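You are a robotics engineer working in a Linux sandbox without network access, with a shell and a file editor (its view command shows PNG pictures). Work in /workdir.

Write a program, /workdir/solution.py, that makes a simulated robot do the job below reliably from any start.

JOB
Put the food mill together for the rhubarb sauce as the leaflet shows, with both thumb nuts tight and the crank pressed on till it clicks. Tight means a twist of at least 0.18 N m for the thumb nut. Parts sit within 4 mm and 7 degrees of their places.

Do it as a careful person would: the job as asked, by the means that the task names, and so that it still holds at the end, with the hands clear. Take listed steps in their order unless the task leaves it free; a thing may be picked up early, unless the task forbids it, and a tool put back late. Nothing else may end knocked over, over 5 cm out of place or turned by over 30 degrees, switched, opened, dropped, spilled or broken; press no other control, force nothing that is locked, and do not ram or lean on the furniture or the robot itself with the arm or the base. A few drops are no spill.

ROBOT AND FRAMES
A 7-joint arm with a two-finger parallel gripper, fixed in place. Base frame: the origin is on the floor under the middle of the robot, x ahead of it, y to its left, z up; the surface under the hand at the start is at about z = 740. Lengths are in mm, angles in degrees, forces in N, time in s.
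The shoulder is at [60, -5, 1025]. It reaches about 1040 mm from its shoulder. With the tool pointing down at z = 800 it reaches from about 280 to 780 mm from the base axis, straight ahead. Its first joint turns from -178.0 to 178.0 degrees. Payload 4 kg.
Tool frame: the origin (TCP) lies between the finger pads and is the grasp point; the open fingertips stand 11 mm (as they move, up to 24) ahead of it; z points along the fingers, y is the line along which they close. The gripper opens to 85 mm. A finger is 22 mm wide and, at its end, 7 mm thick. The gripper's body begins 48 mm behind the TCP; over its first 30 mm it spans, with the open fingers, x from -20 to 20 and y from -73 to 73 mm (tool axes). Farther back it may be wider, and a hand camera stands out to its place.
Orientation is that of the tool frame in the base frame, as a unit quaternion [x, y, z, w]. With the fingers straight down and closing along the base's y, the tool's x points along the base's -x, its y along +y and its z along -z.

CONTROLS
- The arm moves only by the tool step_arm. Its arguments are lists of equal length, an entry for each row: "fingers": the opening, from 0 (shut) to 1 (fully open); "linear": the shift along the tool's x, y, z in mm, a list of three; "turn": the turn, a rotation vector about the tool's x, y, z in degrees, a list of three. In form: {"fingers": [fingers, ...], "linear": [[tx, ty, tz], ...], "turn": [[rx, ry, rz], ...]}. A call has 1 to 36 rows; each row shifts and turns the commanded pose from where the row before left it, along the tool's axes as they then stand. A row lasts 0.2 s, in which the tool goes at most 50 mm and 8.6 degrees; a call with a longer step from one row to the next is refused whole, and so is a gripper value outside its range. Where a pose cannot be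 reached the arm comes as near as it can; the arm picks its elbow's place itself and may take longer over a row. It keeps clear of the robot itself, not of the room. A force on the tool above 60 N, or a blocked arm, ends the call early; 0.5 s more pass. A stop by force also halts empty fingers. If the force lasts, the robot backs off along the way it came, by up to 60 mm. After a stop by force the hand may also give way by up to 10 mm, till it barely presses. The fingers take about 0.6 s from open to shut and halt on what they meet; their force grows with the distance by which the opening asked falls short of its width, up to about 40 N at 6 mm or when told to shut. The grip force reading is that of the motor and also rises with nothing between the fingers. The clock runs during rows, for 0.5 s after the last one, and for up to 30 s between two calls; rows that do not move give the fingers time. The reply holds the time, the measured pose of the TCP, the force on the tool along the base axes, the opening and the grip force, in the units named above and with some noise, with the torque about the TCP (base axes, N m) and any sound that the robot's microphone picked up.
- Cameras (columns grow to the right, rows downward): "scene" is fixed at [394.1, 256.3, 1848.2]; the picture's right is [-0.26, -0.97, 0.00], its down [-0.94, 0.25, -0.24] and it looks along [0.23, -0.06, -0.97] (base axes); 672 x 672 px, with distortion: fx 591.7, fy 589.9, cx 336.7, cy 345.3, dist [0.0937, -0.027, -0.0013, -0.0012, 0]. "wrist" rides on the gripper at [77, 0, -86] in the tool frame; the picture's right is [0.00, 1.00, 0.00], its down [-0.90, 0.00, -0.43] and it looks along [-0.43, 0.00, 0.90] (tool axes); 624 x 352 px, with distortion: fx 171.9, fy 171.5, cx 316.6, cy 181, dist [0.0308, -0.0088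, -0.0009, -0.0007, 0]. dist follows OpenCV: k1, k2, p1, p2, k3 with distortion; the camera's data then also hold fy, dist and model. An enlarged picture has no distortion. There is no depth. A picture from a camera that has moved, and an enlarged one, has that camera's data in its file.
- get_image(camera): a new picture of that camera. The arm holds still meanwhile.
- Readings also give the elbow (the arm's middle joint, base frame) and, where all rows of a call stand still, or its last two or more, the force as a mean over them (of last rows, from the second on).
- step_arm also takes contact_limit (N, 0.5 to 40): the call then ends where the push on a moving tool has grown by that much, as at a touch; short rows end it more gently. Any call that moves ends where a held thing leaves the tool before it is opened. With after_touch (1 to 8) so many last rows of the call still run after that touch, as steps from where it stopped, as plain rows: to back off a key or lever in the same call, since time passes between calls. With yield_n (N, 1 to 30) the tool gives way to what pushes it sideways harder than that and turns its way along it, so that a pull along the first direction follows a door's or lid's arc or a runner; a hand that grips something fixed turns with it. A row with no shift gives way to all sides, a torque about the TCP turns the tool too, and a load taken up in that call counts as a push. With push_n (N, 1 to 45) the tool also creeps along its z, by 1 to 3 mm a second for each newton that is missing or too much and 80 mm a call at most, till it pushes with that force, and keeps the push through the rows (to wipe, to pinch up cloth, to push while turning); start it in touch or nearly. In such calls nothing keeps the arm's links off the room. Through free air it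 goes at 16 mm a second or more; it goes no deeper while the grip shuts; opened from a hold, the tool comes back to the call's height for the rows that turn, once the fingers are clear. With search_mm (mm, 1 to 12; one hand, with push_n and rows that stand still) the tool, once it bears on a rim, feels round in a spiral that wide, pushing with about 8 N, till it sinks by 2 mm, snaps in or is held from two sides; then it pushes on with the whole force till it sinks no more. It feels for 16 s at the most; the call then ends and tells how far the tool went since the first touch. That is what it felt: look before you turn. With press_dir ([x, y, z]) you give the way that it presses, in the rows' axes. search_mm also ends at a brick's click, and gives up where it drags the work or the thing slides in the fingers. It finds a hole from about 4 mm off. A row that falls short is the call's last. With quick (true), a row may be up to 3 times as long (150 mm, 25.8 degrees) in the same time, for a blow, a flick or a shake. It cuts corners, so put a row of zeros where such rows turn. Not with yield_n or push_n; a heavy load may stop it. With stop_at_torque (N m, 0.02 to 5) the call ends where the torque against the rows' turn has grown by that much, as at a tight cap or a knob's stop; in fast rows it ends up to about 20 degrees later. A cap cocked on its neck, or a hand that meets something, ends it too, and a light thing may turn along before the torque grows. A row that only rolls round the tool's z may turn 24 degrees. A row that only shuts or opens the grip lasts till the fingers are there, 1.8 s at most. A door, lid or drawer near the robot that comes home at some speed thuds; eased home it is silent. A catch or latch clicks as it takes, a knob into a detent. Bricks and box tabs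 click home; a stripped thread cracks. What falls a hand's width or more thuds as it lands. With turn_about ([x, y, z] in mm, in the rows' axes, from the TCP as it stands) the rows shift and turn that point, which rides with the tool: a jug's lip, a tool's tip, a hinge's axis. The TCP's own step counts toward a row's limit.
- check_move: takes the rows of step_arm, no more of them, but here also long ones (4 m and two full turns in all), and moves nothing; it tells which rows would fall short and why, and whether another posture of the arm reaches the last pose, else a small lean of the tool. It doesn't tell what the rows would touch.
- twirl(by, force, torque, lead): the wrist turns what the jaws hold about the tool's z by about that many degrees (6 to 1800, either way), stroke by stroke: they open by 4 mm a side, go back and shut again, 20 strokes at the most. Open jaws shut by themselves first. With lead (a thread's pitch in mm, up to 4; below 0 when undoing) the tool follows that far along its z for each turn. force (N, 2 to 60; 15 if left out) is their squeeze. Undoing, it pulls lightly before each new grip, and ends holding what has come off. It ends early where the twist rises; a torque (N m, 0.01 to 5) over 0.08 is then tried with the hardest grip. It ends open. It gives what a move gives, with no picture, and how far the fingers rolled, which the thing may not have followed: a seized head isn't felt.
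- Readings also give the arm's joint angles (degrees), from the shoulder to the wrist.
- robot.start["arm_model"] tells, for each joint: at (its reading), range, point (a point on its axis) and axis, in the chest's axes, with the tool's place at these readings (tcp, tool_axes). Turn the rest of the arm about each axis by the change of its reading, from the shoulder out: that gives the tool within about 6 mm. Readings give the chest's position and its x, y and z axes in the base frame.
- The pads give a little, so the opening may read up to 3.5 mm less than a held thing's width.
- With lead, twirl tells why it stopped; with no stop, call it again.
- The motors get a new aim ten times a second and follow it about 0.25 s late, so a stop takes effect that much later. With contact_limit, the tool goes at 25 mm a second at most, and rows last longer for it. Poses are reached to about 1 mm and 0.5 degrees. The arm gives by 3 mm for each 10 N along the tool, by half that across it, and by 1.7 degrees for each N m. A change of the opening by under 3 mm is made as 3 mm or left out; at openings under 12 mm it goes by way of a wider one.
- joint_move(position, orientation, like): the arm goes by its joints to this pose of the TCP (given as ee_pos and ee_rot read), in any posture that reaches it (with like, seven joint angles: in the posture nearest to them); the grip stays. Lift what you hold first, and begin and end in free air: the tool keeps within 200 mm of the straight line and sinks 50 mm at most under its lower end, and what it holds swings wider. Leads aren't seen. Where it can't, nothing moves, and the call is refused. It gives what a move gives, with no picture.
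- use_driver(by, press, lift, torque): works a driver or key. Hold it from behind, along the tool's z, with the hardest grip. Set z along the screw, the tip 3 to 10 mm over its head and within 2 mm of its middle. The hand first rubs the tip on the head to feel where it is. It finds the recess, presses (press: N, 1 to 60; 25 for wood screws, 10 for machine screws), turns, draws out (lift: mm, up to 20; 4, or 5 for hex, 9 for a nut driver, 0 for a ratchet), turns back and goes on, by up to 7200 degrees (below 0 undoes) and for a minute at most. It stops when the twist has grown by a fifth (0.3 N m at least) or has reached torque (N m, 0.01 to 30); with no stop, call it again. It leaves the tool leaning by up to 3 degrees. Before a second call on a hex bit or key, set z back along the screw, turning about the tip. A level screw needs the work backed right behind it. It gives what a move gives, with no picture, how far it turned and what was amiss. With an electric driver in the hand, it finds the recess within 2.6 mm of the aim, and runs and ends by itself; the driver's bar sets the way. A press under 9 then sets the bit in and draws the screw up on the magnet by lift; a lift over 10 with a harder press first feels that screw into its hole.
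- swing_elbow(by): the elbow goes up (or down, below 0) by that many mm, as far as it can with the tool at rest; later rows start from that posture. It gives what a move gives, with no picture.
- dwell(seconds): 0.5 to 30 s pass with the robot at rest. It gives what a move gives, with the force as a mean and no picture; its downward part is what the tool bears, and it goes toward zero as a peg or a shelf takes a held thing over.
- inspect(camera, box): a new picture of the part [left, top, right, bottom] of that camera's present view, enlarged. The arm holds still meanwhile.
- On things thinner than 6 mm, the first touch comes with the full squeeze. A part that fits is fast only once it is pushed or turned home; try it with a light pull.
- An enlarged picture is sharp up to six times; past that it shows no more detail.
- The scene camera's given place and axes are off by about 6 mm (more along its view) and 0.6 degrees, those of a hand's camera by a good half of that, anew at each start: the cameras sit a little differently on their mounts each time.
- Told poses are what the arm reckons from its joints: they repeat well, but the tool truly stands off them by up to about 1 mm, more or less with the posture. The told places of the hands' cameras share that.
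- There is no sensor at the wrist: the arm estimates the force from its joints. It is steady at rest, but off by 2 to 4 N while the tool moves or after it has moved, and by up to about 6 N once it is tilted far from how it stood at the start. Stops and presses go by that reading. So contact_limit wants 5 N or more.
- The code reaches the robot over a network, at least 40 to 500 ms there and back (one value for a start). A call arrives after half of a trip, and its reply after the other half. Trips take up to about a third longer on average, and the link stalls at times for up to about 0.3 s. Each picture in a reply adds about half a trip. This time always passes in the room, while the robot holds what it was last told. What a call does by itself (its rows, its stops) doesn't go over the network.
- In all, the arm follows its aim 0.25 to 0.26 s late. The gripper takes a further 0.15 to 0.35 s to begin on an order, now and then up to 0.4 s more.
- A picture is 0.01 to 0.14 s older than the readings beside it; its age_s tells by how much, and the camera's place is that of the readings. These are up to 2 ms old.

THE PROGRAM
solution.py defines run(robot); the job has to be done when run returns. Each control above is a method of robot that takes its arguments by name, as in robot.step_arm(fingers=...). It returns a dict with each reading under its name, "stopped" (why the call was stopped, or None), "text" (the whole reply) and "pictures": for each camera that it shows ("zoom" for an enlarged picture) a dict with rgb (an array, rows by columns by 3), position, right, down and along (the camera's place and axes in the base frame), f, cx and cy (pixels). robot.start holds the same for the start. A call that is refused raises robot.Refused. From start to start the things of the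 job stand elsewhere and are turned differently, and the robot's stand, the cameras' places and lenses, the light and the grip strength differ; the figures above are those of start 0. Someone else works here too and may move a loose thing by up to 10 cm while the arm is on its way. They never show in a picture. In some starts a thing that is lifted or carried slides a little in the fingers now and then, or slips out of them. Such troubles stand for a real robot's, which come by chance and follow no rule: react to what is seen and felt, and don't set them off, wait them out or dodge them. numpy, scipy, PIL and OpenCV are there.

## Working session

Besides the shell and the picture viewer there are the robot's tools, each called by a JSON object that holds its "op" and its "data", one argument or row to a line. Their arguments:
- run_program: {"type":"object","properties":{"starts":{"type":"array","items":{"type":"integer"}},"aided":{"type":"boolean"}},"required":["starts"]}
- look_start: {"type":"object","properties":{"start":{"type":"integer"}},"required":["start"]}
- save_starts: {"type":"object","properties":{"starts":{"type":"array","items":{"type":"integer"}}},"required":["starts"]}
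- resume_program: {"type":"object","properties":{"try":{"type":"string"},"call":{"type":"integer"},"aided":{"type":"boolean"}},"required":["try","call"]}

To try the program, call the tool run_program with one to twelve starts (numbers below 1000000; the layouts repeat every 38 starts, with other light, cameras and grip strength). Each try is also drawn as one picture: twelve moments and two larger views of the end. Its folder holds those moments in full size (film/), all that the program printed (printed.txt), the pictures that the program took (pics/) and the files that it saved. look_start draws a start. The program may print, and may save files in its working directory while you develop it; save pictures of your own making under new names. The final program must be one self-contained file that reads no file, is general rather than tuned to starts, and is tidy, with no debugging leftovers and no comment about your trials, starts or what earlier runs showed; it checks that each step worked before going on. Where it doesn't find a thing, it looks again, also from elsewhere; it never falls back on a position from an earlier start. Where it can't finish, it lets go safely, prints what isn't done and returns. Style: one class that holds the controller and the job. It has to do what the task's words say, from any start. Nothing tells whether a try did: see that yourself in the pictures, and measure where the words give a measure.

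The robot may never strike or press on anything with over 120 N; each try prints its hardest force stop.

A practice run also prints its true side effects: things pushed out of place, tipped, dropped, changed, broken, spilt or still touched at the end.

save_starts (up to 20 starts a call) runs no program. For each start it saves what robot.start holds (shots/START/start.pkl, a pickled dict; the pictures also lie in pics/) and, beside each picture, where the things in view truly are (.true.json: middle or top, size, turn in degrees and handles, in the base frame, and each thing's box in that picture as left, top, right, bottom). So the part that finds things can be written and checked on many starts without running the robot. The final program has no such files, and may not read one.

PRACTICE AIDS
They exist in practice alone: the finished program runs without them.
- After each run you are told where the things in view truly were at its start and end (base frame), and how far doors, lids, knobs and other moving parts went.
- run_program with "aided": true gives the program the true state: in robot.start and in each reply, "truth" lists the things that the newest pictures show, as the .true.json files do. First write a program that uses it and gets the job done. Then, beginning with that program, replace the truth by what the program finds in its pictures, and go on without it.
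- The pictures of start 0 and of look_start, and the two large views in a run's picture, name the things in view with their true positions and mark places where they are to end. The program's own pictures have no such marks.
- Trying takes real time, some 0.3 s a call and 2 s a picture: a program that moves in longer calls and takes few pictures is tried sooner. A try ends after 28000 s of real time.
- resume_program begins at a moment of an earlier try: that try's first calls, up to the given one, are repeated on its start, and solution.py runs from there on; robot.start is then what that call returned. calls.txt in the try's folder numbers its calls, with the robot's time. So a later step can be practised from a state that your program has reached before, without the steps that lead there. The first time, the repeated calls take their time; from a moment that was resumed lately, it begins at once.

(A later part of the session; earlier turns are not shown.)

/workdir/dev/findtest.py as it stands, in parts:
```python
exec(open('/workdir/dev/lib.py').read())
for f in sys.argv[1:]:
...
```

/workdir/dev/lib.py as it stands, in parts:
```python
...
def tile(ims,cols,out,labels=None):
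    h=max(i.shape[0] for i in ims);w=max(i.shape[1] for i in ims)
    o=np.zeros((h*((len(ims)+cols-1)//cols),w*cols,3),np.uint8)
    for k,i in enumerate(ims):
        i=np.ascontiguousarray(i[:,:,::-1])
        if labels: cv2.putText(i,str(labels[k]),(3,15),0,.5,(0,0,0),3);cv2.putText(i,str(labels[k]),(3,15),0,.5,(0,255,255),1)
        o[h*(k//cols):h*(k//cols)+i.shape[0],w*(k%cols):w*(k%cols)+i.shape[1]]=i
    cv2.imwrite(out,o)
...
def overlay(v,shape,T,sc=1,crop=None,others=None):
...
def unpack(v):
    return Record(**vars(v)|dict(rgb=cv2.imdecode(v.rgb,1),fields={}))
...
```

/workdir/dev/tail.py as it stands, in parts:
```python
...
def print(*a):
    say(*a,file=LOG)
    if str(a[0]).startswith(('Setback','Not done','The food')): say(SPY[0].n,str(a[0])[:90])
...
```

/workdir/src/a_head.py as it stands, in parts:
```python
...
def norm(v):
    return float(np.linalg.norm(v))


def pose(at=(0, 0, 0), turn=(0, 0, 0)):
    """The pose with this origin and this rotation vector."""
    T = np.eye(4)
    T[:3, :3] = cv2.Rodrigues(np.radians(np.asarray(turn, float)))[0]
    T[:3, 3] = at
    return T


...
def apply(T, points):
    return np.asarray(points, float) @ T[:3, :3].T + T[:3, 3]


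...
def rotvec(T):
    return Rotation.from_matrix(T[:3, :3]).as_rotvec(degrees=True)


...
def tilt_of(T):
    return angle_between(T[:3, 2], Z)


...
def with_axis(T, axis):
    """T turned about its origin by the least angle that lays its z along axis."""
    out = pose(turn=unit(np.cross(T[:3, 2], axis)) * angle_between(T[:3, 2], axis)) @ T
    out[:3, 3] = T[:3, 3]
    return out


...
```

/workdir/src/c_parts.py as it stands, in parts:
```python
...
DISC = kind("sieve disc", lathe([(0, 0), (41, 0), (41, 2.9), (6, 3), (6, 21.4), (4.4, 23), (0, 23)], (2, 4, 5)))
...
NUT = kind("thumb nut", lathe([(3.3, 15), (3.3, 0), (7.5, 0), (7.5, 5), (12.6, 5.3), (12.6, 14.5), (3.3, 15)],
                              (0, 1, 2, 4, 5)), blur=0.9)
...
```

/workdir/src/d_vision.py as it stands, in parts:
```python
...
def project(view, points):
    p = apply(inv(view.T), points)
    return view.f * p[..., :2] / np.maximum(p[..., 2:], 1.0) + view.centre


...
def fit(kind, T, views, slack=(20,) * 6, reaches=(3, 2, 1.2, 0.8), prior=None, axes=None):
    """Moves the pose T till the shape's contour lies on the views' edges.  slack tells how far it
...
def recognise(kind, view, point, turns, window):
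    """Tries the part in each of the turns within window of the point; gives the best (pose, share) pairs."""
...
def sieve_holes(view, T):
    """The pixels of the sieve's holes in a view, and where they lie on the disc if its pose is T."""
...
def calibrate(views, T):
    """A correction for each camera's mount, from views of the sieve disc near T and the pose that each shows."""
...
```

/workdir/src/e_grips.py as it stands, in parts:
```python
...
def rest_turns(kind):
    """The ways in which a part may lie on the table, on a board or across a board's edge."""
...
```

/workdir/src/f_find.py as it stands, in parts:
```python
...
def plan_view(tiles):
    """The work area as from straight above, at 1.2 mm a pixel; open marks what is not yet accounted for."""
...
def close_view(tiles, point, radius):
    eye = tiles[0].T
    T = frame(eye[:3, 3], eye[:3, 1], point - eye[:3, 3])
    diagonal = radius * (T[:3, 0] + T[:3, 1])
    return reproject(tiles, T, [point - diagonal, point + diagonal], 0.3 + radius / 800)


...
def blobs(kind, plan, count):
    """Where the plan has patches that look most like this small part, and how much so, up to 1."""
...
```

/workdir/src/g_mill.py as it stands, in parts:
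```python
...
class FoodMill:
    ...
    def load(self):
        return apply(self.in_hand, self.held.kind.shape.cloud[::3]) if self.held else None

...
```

```bash
cd /workdir && python - <<'EOF'
import re,glob
for f in ['runs/016_start%d/log.txt'%s for s in (40,43,46,47)]+['runs/015_start42/log.txt']:
    L=open(f).read().split('\n'); prev=''
    for l in L:
        if ' tighten ' in l: print('\n'+f[5:16],l.split()[0],l.split()[3],l.split()[7],end=': '); p0=eval(l.split()[3][1:])
        if ' twist ' in l and ' w3' in l:
            p=eval(l.split()[3][1:]); print('%.1f,%.1f'%(p[0]-p0[0],p[1]-p0[1]),end=' ')
EOF
echo; cat runs/016_start*/log.txt | grep '^  #' | grep -v 'stopped\|the tool went' | sed 's/.*\]//; s/cont=.//' | sort | uniq -c | sort -rn | head
```

```text
016_start40 #399 p[621.4,134.9,918.7] q[13,42,-1,68,1,70,16]: -0.4,-0.1 -0.3,-0.4 -0.4,-0.5 -0.3,0.0 -0.3,0.3 -0.2,0.5 0.0,0.2 -0.1,0.2 -0.4,0.6 -0.4,0.6 -0.4,0.5 0.0,-0.1 
016_start40 #524 p[621.2,135.4,918.5] q[14,42,1,68,0,70,17]: 0.1,-0.5 0.0,-1.3 0.1,-0.6 0.1,-0.4 0.2,0.0 0.1,-0.4 -0.1,0.0 -0.3,-0.2 -0.1,-0.2 0.1,-0.2 0.0,0.0 -0.1,0.0 0.0,-0.5 0.1,0.0 0.0,-0.8 -0.2,-0.4 -0.1,-0.4 0.1,-0.6 0.2,-0.4 -0.2,-0.1 
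016_start40 #690 p[620.9,135.2,918.3] q[13,42,0,68,0,70,16]: 0.4,0.3 0.5,-0.4 0.2,0.1 0.2,-0.1 0.4,0.1 0.1,-0.4 -0.2,0.3 
016_start43 #370 p[520.0,203.7,917.2] q[23,33,-2,86,1,61,5]: -0.2,-0.2 -0.1,-0.6 -0.4,-0.5 0.0,-0.4 -0.6,-0.1 -0.4,-0.5 -0.1,0.2 -0.1,0.2 -0.2,-0.2 0.0,-0.3 
016_start43 #459 p[519.8,203.1,917.2] q[23,33,-1,86,1,61,6]: 0.0,0.4 0.3,0.7 -0.3,0.7 -0.2,0.6 -0.1,0.3 -0.2,0.1 -0.1,0.6 0.0,0.9 0.1,0.8 0.0,0.6 
016_start43 #545 p[519.5,203.9,917.2] q[24,33,0,86,0,61,6]: 0.5,-0.8 0.1,-0.4 0.4,-0.8 0.3,-0.4 0.2,-0.2 -0.2,-0.7 0.0,0.0 0.1,0.0 0.7,-0.5 0.4,-0.7 0.4,-0.7 0.3,-0.8 
016_start43 #664 p[519.8,203.8,917.5] q[23,33,-1,86,1,61,5]: 0.5,-0.5 0.3,-0.4 -0.1,0.4 
016_start43 #691 p[519.6,203.8,917.8] q[22,33,-2,86,1,62,5]: 0.3,0.1 0.3,0.1 -0.1,-0.2 0.0,0.2 0.2,0.1 0.5,0.0 -0.1,-0.1 0.1,-0.4 -0.5,0.1 0.1,-0.2 0.2,0.0 0.2,-0.3 0.3,0.4 0.1,0.1 0.3,0.0 0.3,-0.6 0.8,-0.3 0.4,-0.1 0.3,-0.1 
016_start43 #897 p[572.7,65.1,916.8] q[7,34,-1,83,0,62,7]: 0.2,-0.2 -0.5,-0.4 0.0,-0.7 -0.7,0.0 0.0,-0.1 -0.3,-0.1 0.1,0.4 0.3,0.4 -0.5,-0.4 0.5,0.1 0.1,-0.4 0.0,-0.3 -0.1,0.2 0.9,-0.9 0.1,-0.1 -0.4,-0.2 0.0,-0.7 0.3,0.0 -0.1,-0.8 0.3,-0.6 0.0,-0.3 0.4,-0.2 -0.2,-0.1 -0.1,0.1 0.4,-0.9 -0.1,-0.5 -0.2,-0.3 0.2,-0.3 -0.1,0.0 0.2,-1.0 0.2,-0.6 -0.1,-0.5 
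016_start46 #378 p[728.6,167.7,916.4] q[10,57,1,40,-10,80,67]: -0.6,-0.5 -1.4,-0.5 -2.3,-0.7 -3.1,-1.2 -3.7,-1.3 -4.3,-1.7 -5.4,-1.9 -5.4,-2.1 -6.4,-2.8 -6.9,-2.5 -8.0,-2.4 -9.0,-2.8 -8.9,-3.9 -9.5,-3.9 -10.7,-4.3 -11.3,-4.3 -12.1,-3.6 -12.6,-4.2 -13.9,-5.7 -15.5,-3.5 
016_start46 #500 p[728.5,167.9,917.1] q[10,57,0,40,-9,79,66]: -1.3,0.0 -1.5,-0.9 -2.5,-1.2 -3.0,-1.1 -3.8,-1.4 -4.5,-1.2 -6.7,3.7 
016_start46 #545 p[728.5,168.3,917.0] q[10,57,0,39,-9,80,66]: -1.1,-0.8 -1.7,-1.1 -2.6,-1.1 -3.5,-1.4 -4.0,-2.2 -4.4,-2.4 
016_start46 #589 p[728.5,168.1,916.8] q[10,57,-1,39,-8,80,66]: -1.0,-0.6 -2.0,-0.6 -1.8,-0.8 -3.1,-1.4 
016_start46 #622 p[728.5,168.3,917.0] q[10,57,0,39,-9,80,66]: -0.5,-1.0 -1.9,-1.1 -2.2,-1.5 -2.9,-1.9 -3.2,-1.9 -4.2,-2.2 
016_start46 #666 p[728.5,167.6,916.8] q[10,57,0,39,-9,80,66]: -0.5,-0.4 -1.4,-0.4 -2.1,-0.7 
016_start47 #418 p[525.2,169.0,918.8] q[20,32,0,88,0,61,10]: 0.4,-0.5 0.6,-0.5 0.8,-0.1 0.6,-0.6 0.6,-0.4 0.1,-0.3 0.5,0.1 0.8,0.0 0.1,-0.4 0.1,0.0 0.3,-0.6 
016_start47 #531 p[525.8,169.2,919.2] q[20,32,0,88,0,61,10]: 0.5,-0.5 0.0,-1.4 0.0,-1.1 0.5,-0.2 0.0,-0.2 0.1,-0.3 -0.6,-1.2 -0.2,-0.6 
016_start47 #604 p[525.2,168.5,918.6] q[20,32,0,88,0,60,10]: -0.3,0.7 0.4,0.3 0.7,-0.3 0.5,0.5 0.5,-0.3 -0.3,0.0 -0.4,0.0 0.0,0.0 0.0,-0.1 0.2,-0.5 0.1,0.1 0.4,0.3 -0.5,-0.1 -0.1,0.0 0.2,0.0 
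016_start47 #742 p[525.8,168.5,918.0] q[19,32,-1,88,1,61,9]: -0.3,0.4 -0.8,-0.1 -0.3,0.6 0.0,-0.3 -0.3,0.2 -0.6,0.5 -0.6,-0.3 -0.1,-0.3 -0.9,0.0 -0.4,0.2 -0.1,-0.1 
016_start47 #903 p[506.3,22.0,918.7] q[2,26,-1,97,1,56,12]: 0.0,-0.7 -0.4,0.1 -0.1,-0.3 0.1,-0.1 0.7,-1.2 0.1,-0.7 0.1,-0.4 0.2,-0.2 0.3,-0.4 -0.4,-0.3 0.1,0.1 0.0,-0.4 0.0,-0.5 0.1,-0.6 -0.1,-0.2 -0.2,-0.1 -0.3,-0.1 -0.3,0.1 
016_start47 #1061 p[506.2,21.6,918.4] q[3,26,0,98,0,56,12]: 0.4,0.1 0.2,0.6 0.1,0.3 0.0,0.4 -0.1,0.4 0.1,0.8 0.0,0.9 0.0,-0.2 0.2,0.4 -0.1,0.1 -0.1,-0.4 
016_start47 #1173 p[506.4,21.8,918.5] q[1,26,-2,98,1,56,12]: 0.1,0.6 0.0,0.4 0.0,0.4 -0.3,0.7 -0.4,0.3 0.2,0.5 0.0,0.1 -0.1,0.3 -0.2,0.4 -0.2,-0.2 0.1,-0.1 
016_start47 #1285 p[506.5,22.0,919.0] q[2,26,-2,98,1,56,11]: 0.1,0.4 0.0,-0.7 -0.3,-0.3 -0.4,-0.3 -0.4,-0.1 
015_start42 #377 p[405.1,206.5,916.9] q[30,21,-2,106,1,53,14]: 0.2,-0.5 0.2,0.3 0.3,-0.3 -0.1,-0.4 -0.2,0.3 0.0,-0.2 1.0,-0.1 0.8,-0.3 0.1,-0.4 -0.1,-0.4 0.2,-0.2 0.0,-0.4 -0.5,0.2 
015_start42 #495 p[405.0,206.8,916.4] q[30,21,-1,106,0,53,14]: 0.3,-0.1 0.5,-0.5 0.1,0.2 0.2,0.2 0.5,0.0 0.6,-0.2 0.1,-0.1 0.3,-0.4 -0.1,-0.4 0.3,0.1 
   2826 
    388  
```

```bash
cd /workdir && grep -E '^@13[0-3][0-9]' runs/016_start47/log.txt | cut -c1-170; python - <<'EOF'
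exec(open('/workdir/dev/lib.py').read())
fs=sorted(glob.glob('runs/016_start40/v/*_tiles.pkl')); print(fs)
tiles=[unpack(v) for v in pickle.load(open(fs[1],'rb'))]
plan=plan_view(tiles)
im=plan.rgb.copy()
for p,v in blobs(NUT,plan,30):
    u=project(plan,p).astype(int); cv2.circle(im,tuple(u.tolist()),12,(0,255,0),1); cv2.putText(im,'%.2f'%v,tuple((u+10).tolist()),0,.4,(255,255,0))
tile([im,close_view(tiles,np.array([538,-268,748.]),50).rgb],2,'t.png')
cv2.imwrite('t.png',cv2.imread('t.png')[:,:1330])
EOF
```

```text
@1303 stroke 10 0 took 0.30 [(886.0, -99.0), (898.0, 49.0)] s-0.18/0.2 d-0.18/0.3 d-0.18/0.3 d-0.17/0.3 s-0.16/0.0 d-0.18/0.0 d-0.14/0.0 d-0.15/0.0
@1311 stroke 14 0 took -0.16  s-0.14/-0.1 d-0.17/0.0 d-0.15/0.0 s-0.16/0.0 d-0.16/0.0 d-0.16/0.0
@1319 stroke 17 0 took -0.01  s-0.10/0.0 d-0.09/0.0 d-0.11/0.0 s-0.11/0.0 d-0.09/0.0 d-0.11/0.0
@1328 stroke 20 0 took 0.15 [(886.0, -99.0), (898.0, -2.0)] s-0.13/0.3 d-0.15/0.5 d-0.13/0.5 s-0.20/0.0 d-0.16/0.0 d-0.17/0.0
@1335 measure thumb nut share 0.89 at [505.3  21.7 897.9] tilt 3.3 yaw -1.5 moved [1.1 3.3]  err [-0.7 -0.3 -0.1] ttilt 0 tyaw -2
['runs/016_start40/v/0018_tiles.pkl', 'runs/016_start40/v/0055_tiles.pkl', 'runs/016_start40/v/0784_tiles.pkl']
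```

View /workdir/t.png

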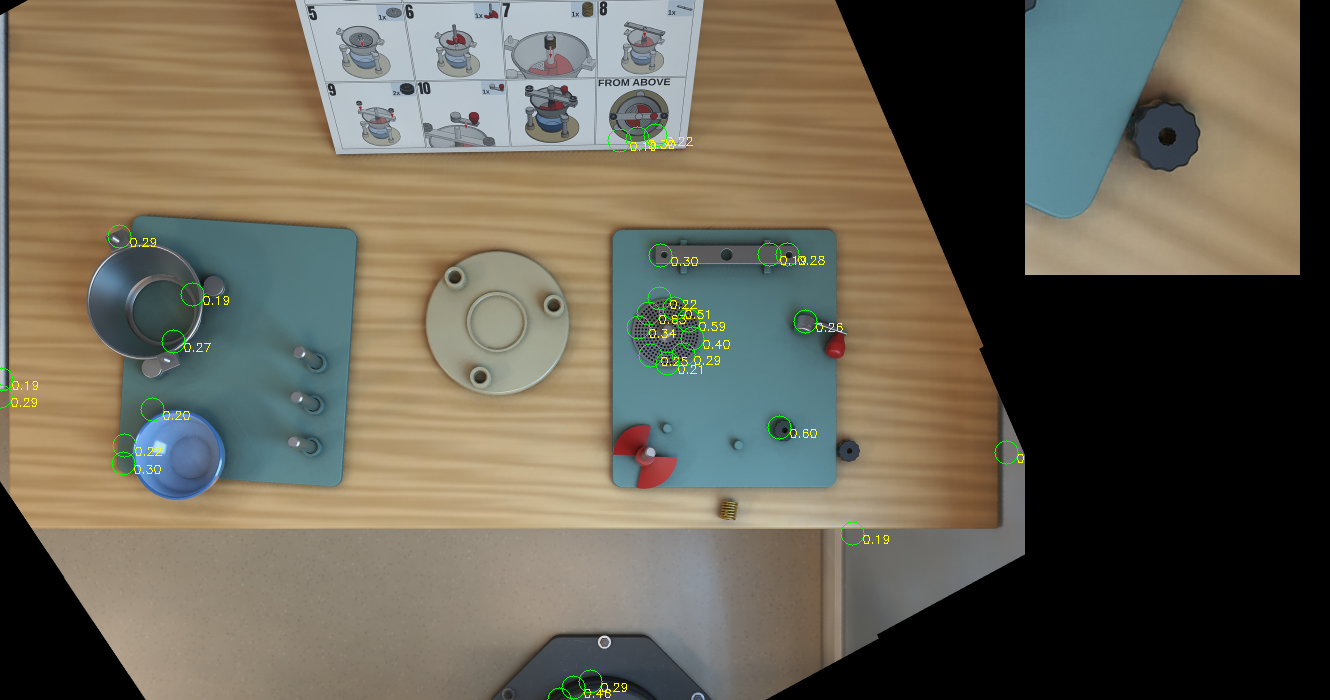

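```bash
cd /workdir && cat > dev/ed.py <<'EOF'
class Ed:
    def __init__(s,p): s.p='/workdir/'+p; s.s=open(s.p).read()
    def __enter__(s): return s
    def __call__(s,a,b):
        assert s.s.count(a)==1,(s.s.count(a),a)
        s.s=s.s.replace(a,b)
    def span(s,a,z,b):
        assert s.s.count(a)==1,(s.s.count(a),a)
        i=s.s.index(a); j=s.s.index(z,i+1); s.s=s.s[:i]+b+s.s[j:]
    def __exit__(s,e,*a):
        if e is None: open(s.p,'w').write(s.s)
EOF
cat dev/findtest.py; python - <<'EOF'
exec(open('/workdir/dev/ed.py').read())
with Ed('src/d_vision.py') as e:
    e('''    sightings = []
    for view, P in views:
        P = fit(DISC, with_axis(pose(P[:3, 3], rotvec(T)), P[:3, 2]), [view], (5, 5, 10, 3, 3, 0.01))[0]
''','''    sightings, T = [], with_axis(T, np.median([P[:3, 2] for _, P in views], axis=0))
    for view, P in sorted(views, key=lambda pair: -len(sieve_holes(*pair)[0])):
        P = fit(DISC, pose(P[:3, 3], rotvec(T)), [view], (5, 5, 10, 1, 1, 0.01))[0]
''')
exec(open('/workdir/dev/lib.py').read())
for f in sorted(glob.glob('runs/01[56]_start*/v/*_cal.pkl')):
    vs,T=pickle.load(open(f,'rb')); vs=[(unpack(v),P) for v,P in vs]
    t=time.time()
    vs=vs[:1]+[(v,recognise(DISC,v,apply(P,DISC.middle),rest_turns(DISC),20)[0][0]) for v,P in vs[1:]]
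    ls=least_squares
    def least_squares(*a):
        r=ls(*a); print((len(r.x)-18)//3,'views shift %.2f std %.2f'%(np.abs(r.x[18:]).max(),r.fun.std()),end=' '); return r
    r=calibrate(vs,T); least_squares=ls
    print(f[5:16],[round(tilt_of(P)) for v,P in vs],r and [np.r_[v[:3,3],rotvec(v)].round(1) for v in r.values()],round(time.time()-t))
EOF
```

```text
exec(open('/workdir/dev/lib.py').read())
for f in sys.argv[1:]:
    tiles,truth=survey_data(f); t0=time.time(); off=0; boards=[]
    plan=plan_view(tiles); out=f.split('/')[1][4:]
    for k,n in ((LEAFLET,1),(PARTS_BOARD,2),(STAND,1),(PAN,1),(BOWL,1),(DISC,1),(BRIDGE,1),(PADDLE,1),(LEG,3),(CRANK,1),(SPRING,1),(NUT,2)):
        t1=time.time(); c=sorted(candidates(k,tiles,plan,n,boards),key=lambda t:-t.merit); tr=[t for t in truth if t['name'].endswith(k.name[-5:])]
        out+=f' |{k.name[-4:]}'+('!FEW' if len(c)<n else '')
        if k is NUT: pickle.dump((plan,[(x.views[0].rgb,x.merit,apply(x.T,k.middle),tilt_of(x.T)) for x in c]),open(f"/tmp/nut_{out[5:7]}.pkl","wb"))
        if k is STAND: off=apply(c[0].T,k.middle)-tr[0]['centre']
        if k is PARTS_BOARD: boards=[max(c[:2],key=lambda t:t.T[1,3])]
        for i,x in enumerate(c[:n+1]):
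            d=[norm((apply(x.T,k.middle)-t['centre']-off)[:2]) for t in tr]
            ok=k.radius>150 or min(d)<20
            dt=abs(wrap(tilt_of(x.T),180))-abs(wrap(tr[np.argmin(d)]['tilt'],180)) if ok and k.radius<150 else 0
            out+=(' ' if i<n else ' /')+f'{x.merit*100:.0f}'+('!WRONG' if i<n and not ok else '')+(f'(t{dt:.0f})' if abs(dt)>20 and i<n else '')
            if i<n and k is not PARTS_BOARD: strike_out(plan,apply(x.T,k.shape.cloud),14 if k is LEAFLET else 4)
    print(out,round(time.time()-t0),off.round(),flush=True)
    cv2.imwrite(f'/tmp/plan_{out[5:7]}.png',(plan.rgb*(0.5+0.5*plan.open[...,None])).astype(np.uint8)[:,:,::-1])
7 views shift 0.40 std 0.36 015_start18 [0, 6, 2, 0, 0, 2, 5] [array([-3.1,  2.7, -5.5,  0.1,  0.3,  0.1]), array([-1.4, -3.6, -1.9,  0.1, -0.2,  0.1])] 2
7 views shift 0.40 std 0.34 015_start42 [1, 0, 1, 1, 1, 0, 1] [array([ 2.2, -0.2,  2.3,  0.3,  0.3,  0.3]), array([-3.7,  2.3, -0.7,  0.4, -0.2,  0.3])] 2
7 views shift 0.48 std 0.36 016_start38 [0, 1, 1, 0, 0, 1, 1] [array([-2.7,  1.9,  1.7, -0.4,  0.2, -0.3]), array([-3.9,  4. ,  0.1, -0.3, -0.3,  0.4])] 2
7 views shift 0.19 std 0.33 016_start39 [11, 9, 9, 9, 9, 10, 9] [array([ 0.9, -1. ,  0.4, -0.1,  0.1, -0.4]), array([-5. , -2.9,  0.6, -0.3, -0.2,  0. ])] 1
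7 views shift 0.23 std 0.34 016_start40 [0, 0, 1, 0, 0, 0, 2] [array([ 2.8, -1.4, -3.7, -0.3, -0.1,  0. ]), array([ 4.3,  5.8, -6.7, -0.4,  0.1,  0.1])] 2
6 views shift 0.37 std 0.34 016_start41 [7, 0, 3, 0, 1, 0, 1] [array([-2.6,  0.8,  4.2, -0.2, -0.2, -0.1]), array([-0., -0.,  0.,  0.,  0.,  0.])] 2
6 views shift 0.31 std 0.34 016_start41 [7, 4, 3, 0, 0, 0, 1] [array([-2.7,  0.7,  4.1, -0.2, -0.2, -0.1]), array([-0., -0., -0.,  0.,  0.,  0.])] 2
6 views shift 0.25 std 0.33 016_start41 [7, 4, 4, 1, 1, 0, 1] [array([-2.6,  0.7,  4.2, -0.2, -0.2, -0.1]), array([0., 0., 0., 0., 0., 0.])] 2
5 views shift 0.33 std 0.35 016_start41 [8, 4, 5, 1, 0, 0, 1] [array([-2.7,  0.4,  4.4, -0.2, -0.2, -0.2]), array([-0.,  0.,  0.,  0.,  0.,  0.])] 1
6 views shift 0.29 std 0.34 016_start41 [8, 4, 3, 1, 0, 0, 1] [array([-2.5,  0.6,  4.2, -0.2, -0.2, -0.1]), array([ 0., -0., -0.,  0.,  0.,  0.])] 1
6 views shift 0.25 std 0.33 016_start41 [7, 4, 1, 1, 0, 0, 1] [array([-2.7,  0.6,  4.4, -0.2, -0.2, -0.1]), array([ 0., -0.,  0.,  0.,  0.,  0.])] 2
7 views shift 0.17 std 0.34 016_start43 [2, 0, 0, 0, 0, 1, 0] [array([-0.8,  1.1, -1.3,  0.2, -0. , -0.4]), array([ 2.6, -1.1, -4.9, -0.3,  0.3,  0.1])] 1
7 views shift 0.17 std 0.34 016_start46 [1, 1, 0, 1, 0, 2, 2] [array([ 0.2,  1.4, -1.2, -0.3, -0.1,  0.1]), array([ 7.8,  5.8,  1. ,  0.1, -0.9, -0.4])] 2
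7 views shift 0.38 std 0.35 016_start47 [1, 2, 2, 1, 4, 2, 2] [array([ 1.8,  5.7, -4.5,  0. , -0.2,  0.3]), array([-3. ,  0.9, -0.7,  0.3, -0.5,  0.1])] 2
7 views shift 0.18 std 0.35 016_start48 [1, 1, 3, 0, 0, 0, 0] [array([ 0.7,  4. ,  2.1,  0. ,  0.2, -0.3]), array([ 2.7,  3. , -3.2,  0.1,  0.9,  0.6])] 1
```

```bash
cd /workdir && python - <<'EOF'
exec(open('/workdir/dev/lib.py').read())
f=sorted(glob.glob('runs/016_start41/v/*_cal.pkl'))[0]
vs,T=pickle.load(open(f,'rb')); v,P=unpack(vs[0][0]),vs[0][1]
print(v.T[:3,3],v.rgb.shape)
P1,sh=fit(DISC,pose(P[:3,3]),[v],(5,5,10,1,1,.01)); print(P1[:3,3],sh,tilt_of(P1))
P2,sh=fit(DISC,pose(P[:3,3]),[v],(50,50,50,1,1,.01),(3,3,2,2,1,1,.8)); print(P2[:3,3],sh,tilt_of(P2))
ims=[]
for Q in (P1,P2):
    px,pl=sieve_holes(v,Q); print(np.histogram(np.linalg.norm(pl,axis=1),np.arange(10,41))[0])
    im=overlay(v,DISC.shape,Q)
    for u in px: cv2.circle(im,(int(u[0]),int(u[1])),2,(255,0,0),-1)
    ims.append(im)
tile(ims,2,'t.png')
EOF
```

```text
[-124.8  964.9 1620.2] (672, 672, 3)
[557.4  -27.75 745.2 ] 0.7742003316495353 0.21981163032547682
[568.22 -43.97 731.5 ] 0.7575320863500246 0.94012991111159
[ 3  4  2  4  9  3  4  6 11  4  6  9 13  4  7 16 11  6  7 22  9  6 10 27 10  8  9 23  0  0]
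[ 0  5  4  7  2  6  4 10  5  6  5 13  6  7  7 16  8  8  6 20 11  6  9 24 12  8 10 28  0  0]
```

View /workdir/t.png

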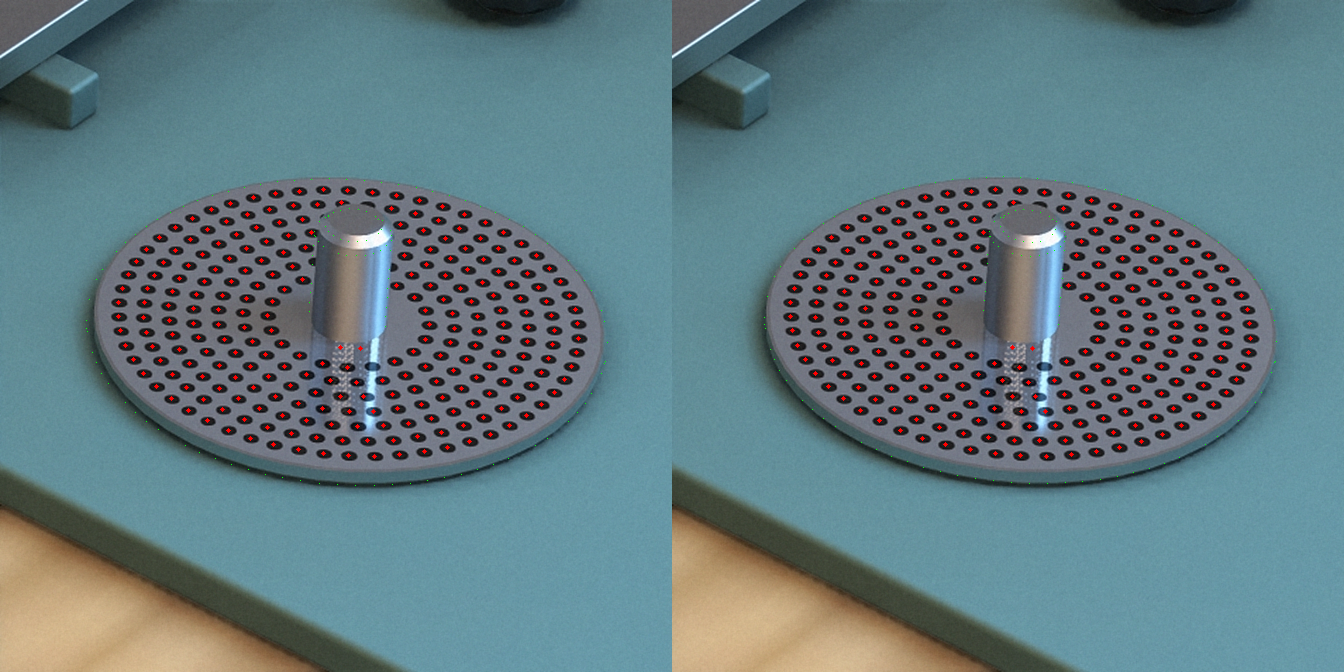

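```bash
cd /workdir && python - <<'EOF'
exec(open('/workdir/dev/ed.py').read())
with Ed('src/d_vision.py') as e:
    e('''        tree = cKDTree(places)
''','''        trials = [places - shift for shift in itertools.product(np.arange(-3, 3.1, 0.25), repeat=2)]
        places = max(trials, key=lambda p: np.cos((np.linalg.norm(p, axis=1) - 13) * np.pi / 2).sum())
        tree = cKDTree(places)
''')
exec(open('/workdir/dev/lib.py').read())
for f in sorted(glob.glob('runs/016_start4[1-8]/v/*_cal.pkl')):
    vs,T=pickle.load(open(f,'rb')); vs=[(unpack(v),P) for v,P in vs]
    t=time.time()
    vs=vs[:1]+[(v,recognise(DISC,v,apply(P,DISC.middle),rest_turns(DISC),20)[0][0]) for v,P in vs[1:]]
    ls=least_squares
    def least_squares(*a):
        r=ls(*a); print((len(r.x)-18)//3,'views shift %.2f std %.2f'%(np.abs(r.x[18:]).max(),r.fun.std()),end=' '); return r
    r=calibrate(vs,T); least_squares=ls
    print(f[5:16],r and [np.r_[v[:3,3],rotvec(v)].round(1) for v in r.values()],round(time.time()-t))
EOF
```

```text
7 views shift 0.37 std 0.36 016_start41 [array([-2.5,  0.8,  4.2, -0.2, -0.2, -0.1]), array([-2.6,  2.4, -5.5,  0.7, -0.1, -1.1])] 2
7 views shift 0.31 std 0.36 016_start41 [array([-2.6,  0.7,  4.1, -0.2, -0.2, -0.1]), array([-1.8,  1.9, -5.6,  0.7, -0.1, -1.1])] 2
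7 views shift 0.26 std 0.35 016_start41 [array([-2.6,  0.7,  4.2, -0.2, -0.2, -0.1]), array([-2.7,  1.8, -5.5,  0.7, -0.1, -1.1])] 2
7 views shift 0.36 std 0.36 016_start41 [array([-2.6,  0.6,  4.5, -0.2, -0.2, -0.1]), array([-2.9,  2. , -5.3,  0.7, -0.1, -1.1])] 1
7 views shift 0.29 std 0.36 016_start41 [array([-2.5,  0.6,  4.2, -0.2, -0.2, -0.1]), array([-2.9,  1.8, -5.4,  0.7, -0.1, -1.1])] 2
7 views shift 0.25 std 0.35 016_start41 [array([-2.6,  0.6,  4.4, -0.2, -0.2, -0.1]), array([-2.6,  2.3, -5.3,  0.7, -0.1, -1.1])] 2
7 views shift 0.17 std 0.34 016_start43 [array([-0.8,  1.1, -1.3,  0.2, -0. , -0.4]), array([ 2.6, -1.1, -4.9, -0.3,  0.3,  0.1])] 2
7 views shift 0.17 std 0.34 016_start46 [array([ 0.2,  1.4, -1.2, -0.3, -0.1,  0.1]), array([ 7.8,  5.8,  1. ,  0.1, -0.9, -0.4])] 2
7 views shift 0.38 std 0.35 016_start47 [array([ 1.8,  5.7, -4.5,  0. , -0.2,  0.3]), array([-3. ,  0.9, -0.7,  0.3, -0.5,  0.1])] 2
7 views shift 0.18 std 0.35 016_start48 [array([ 0.7,  4. ,  2.1,  0. ,  0.2, -0.3]), array([ 2.7,  3. , -3.2,  0.1,  0.9,  0.6])] 2
```

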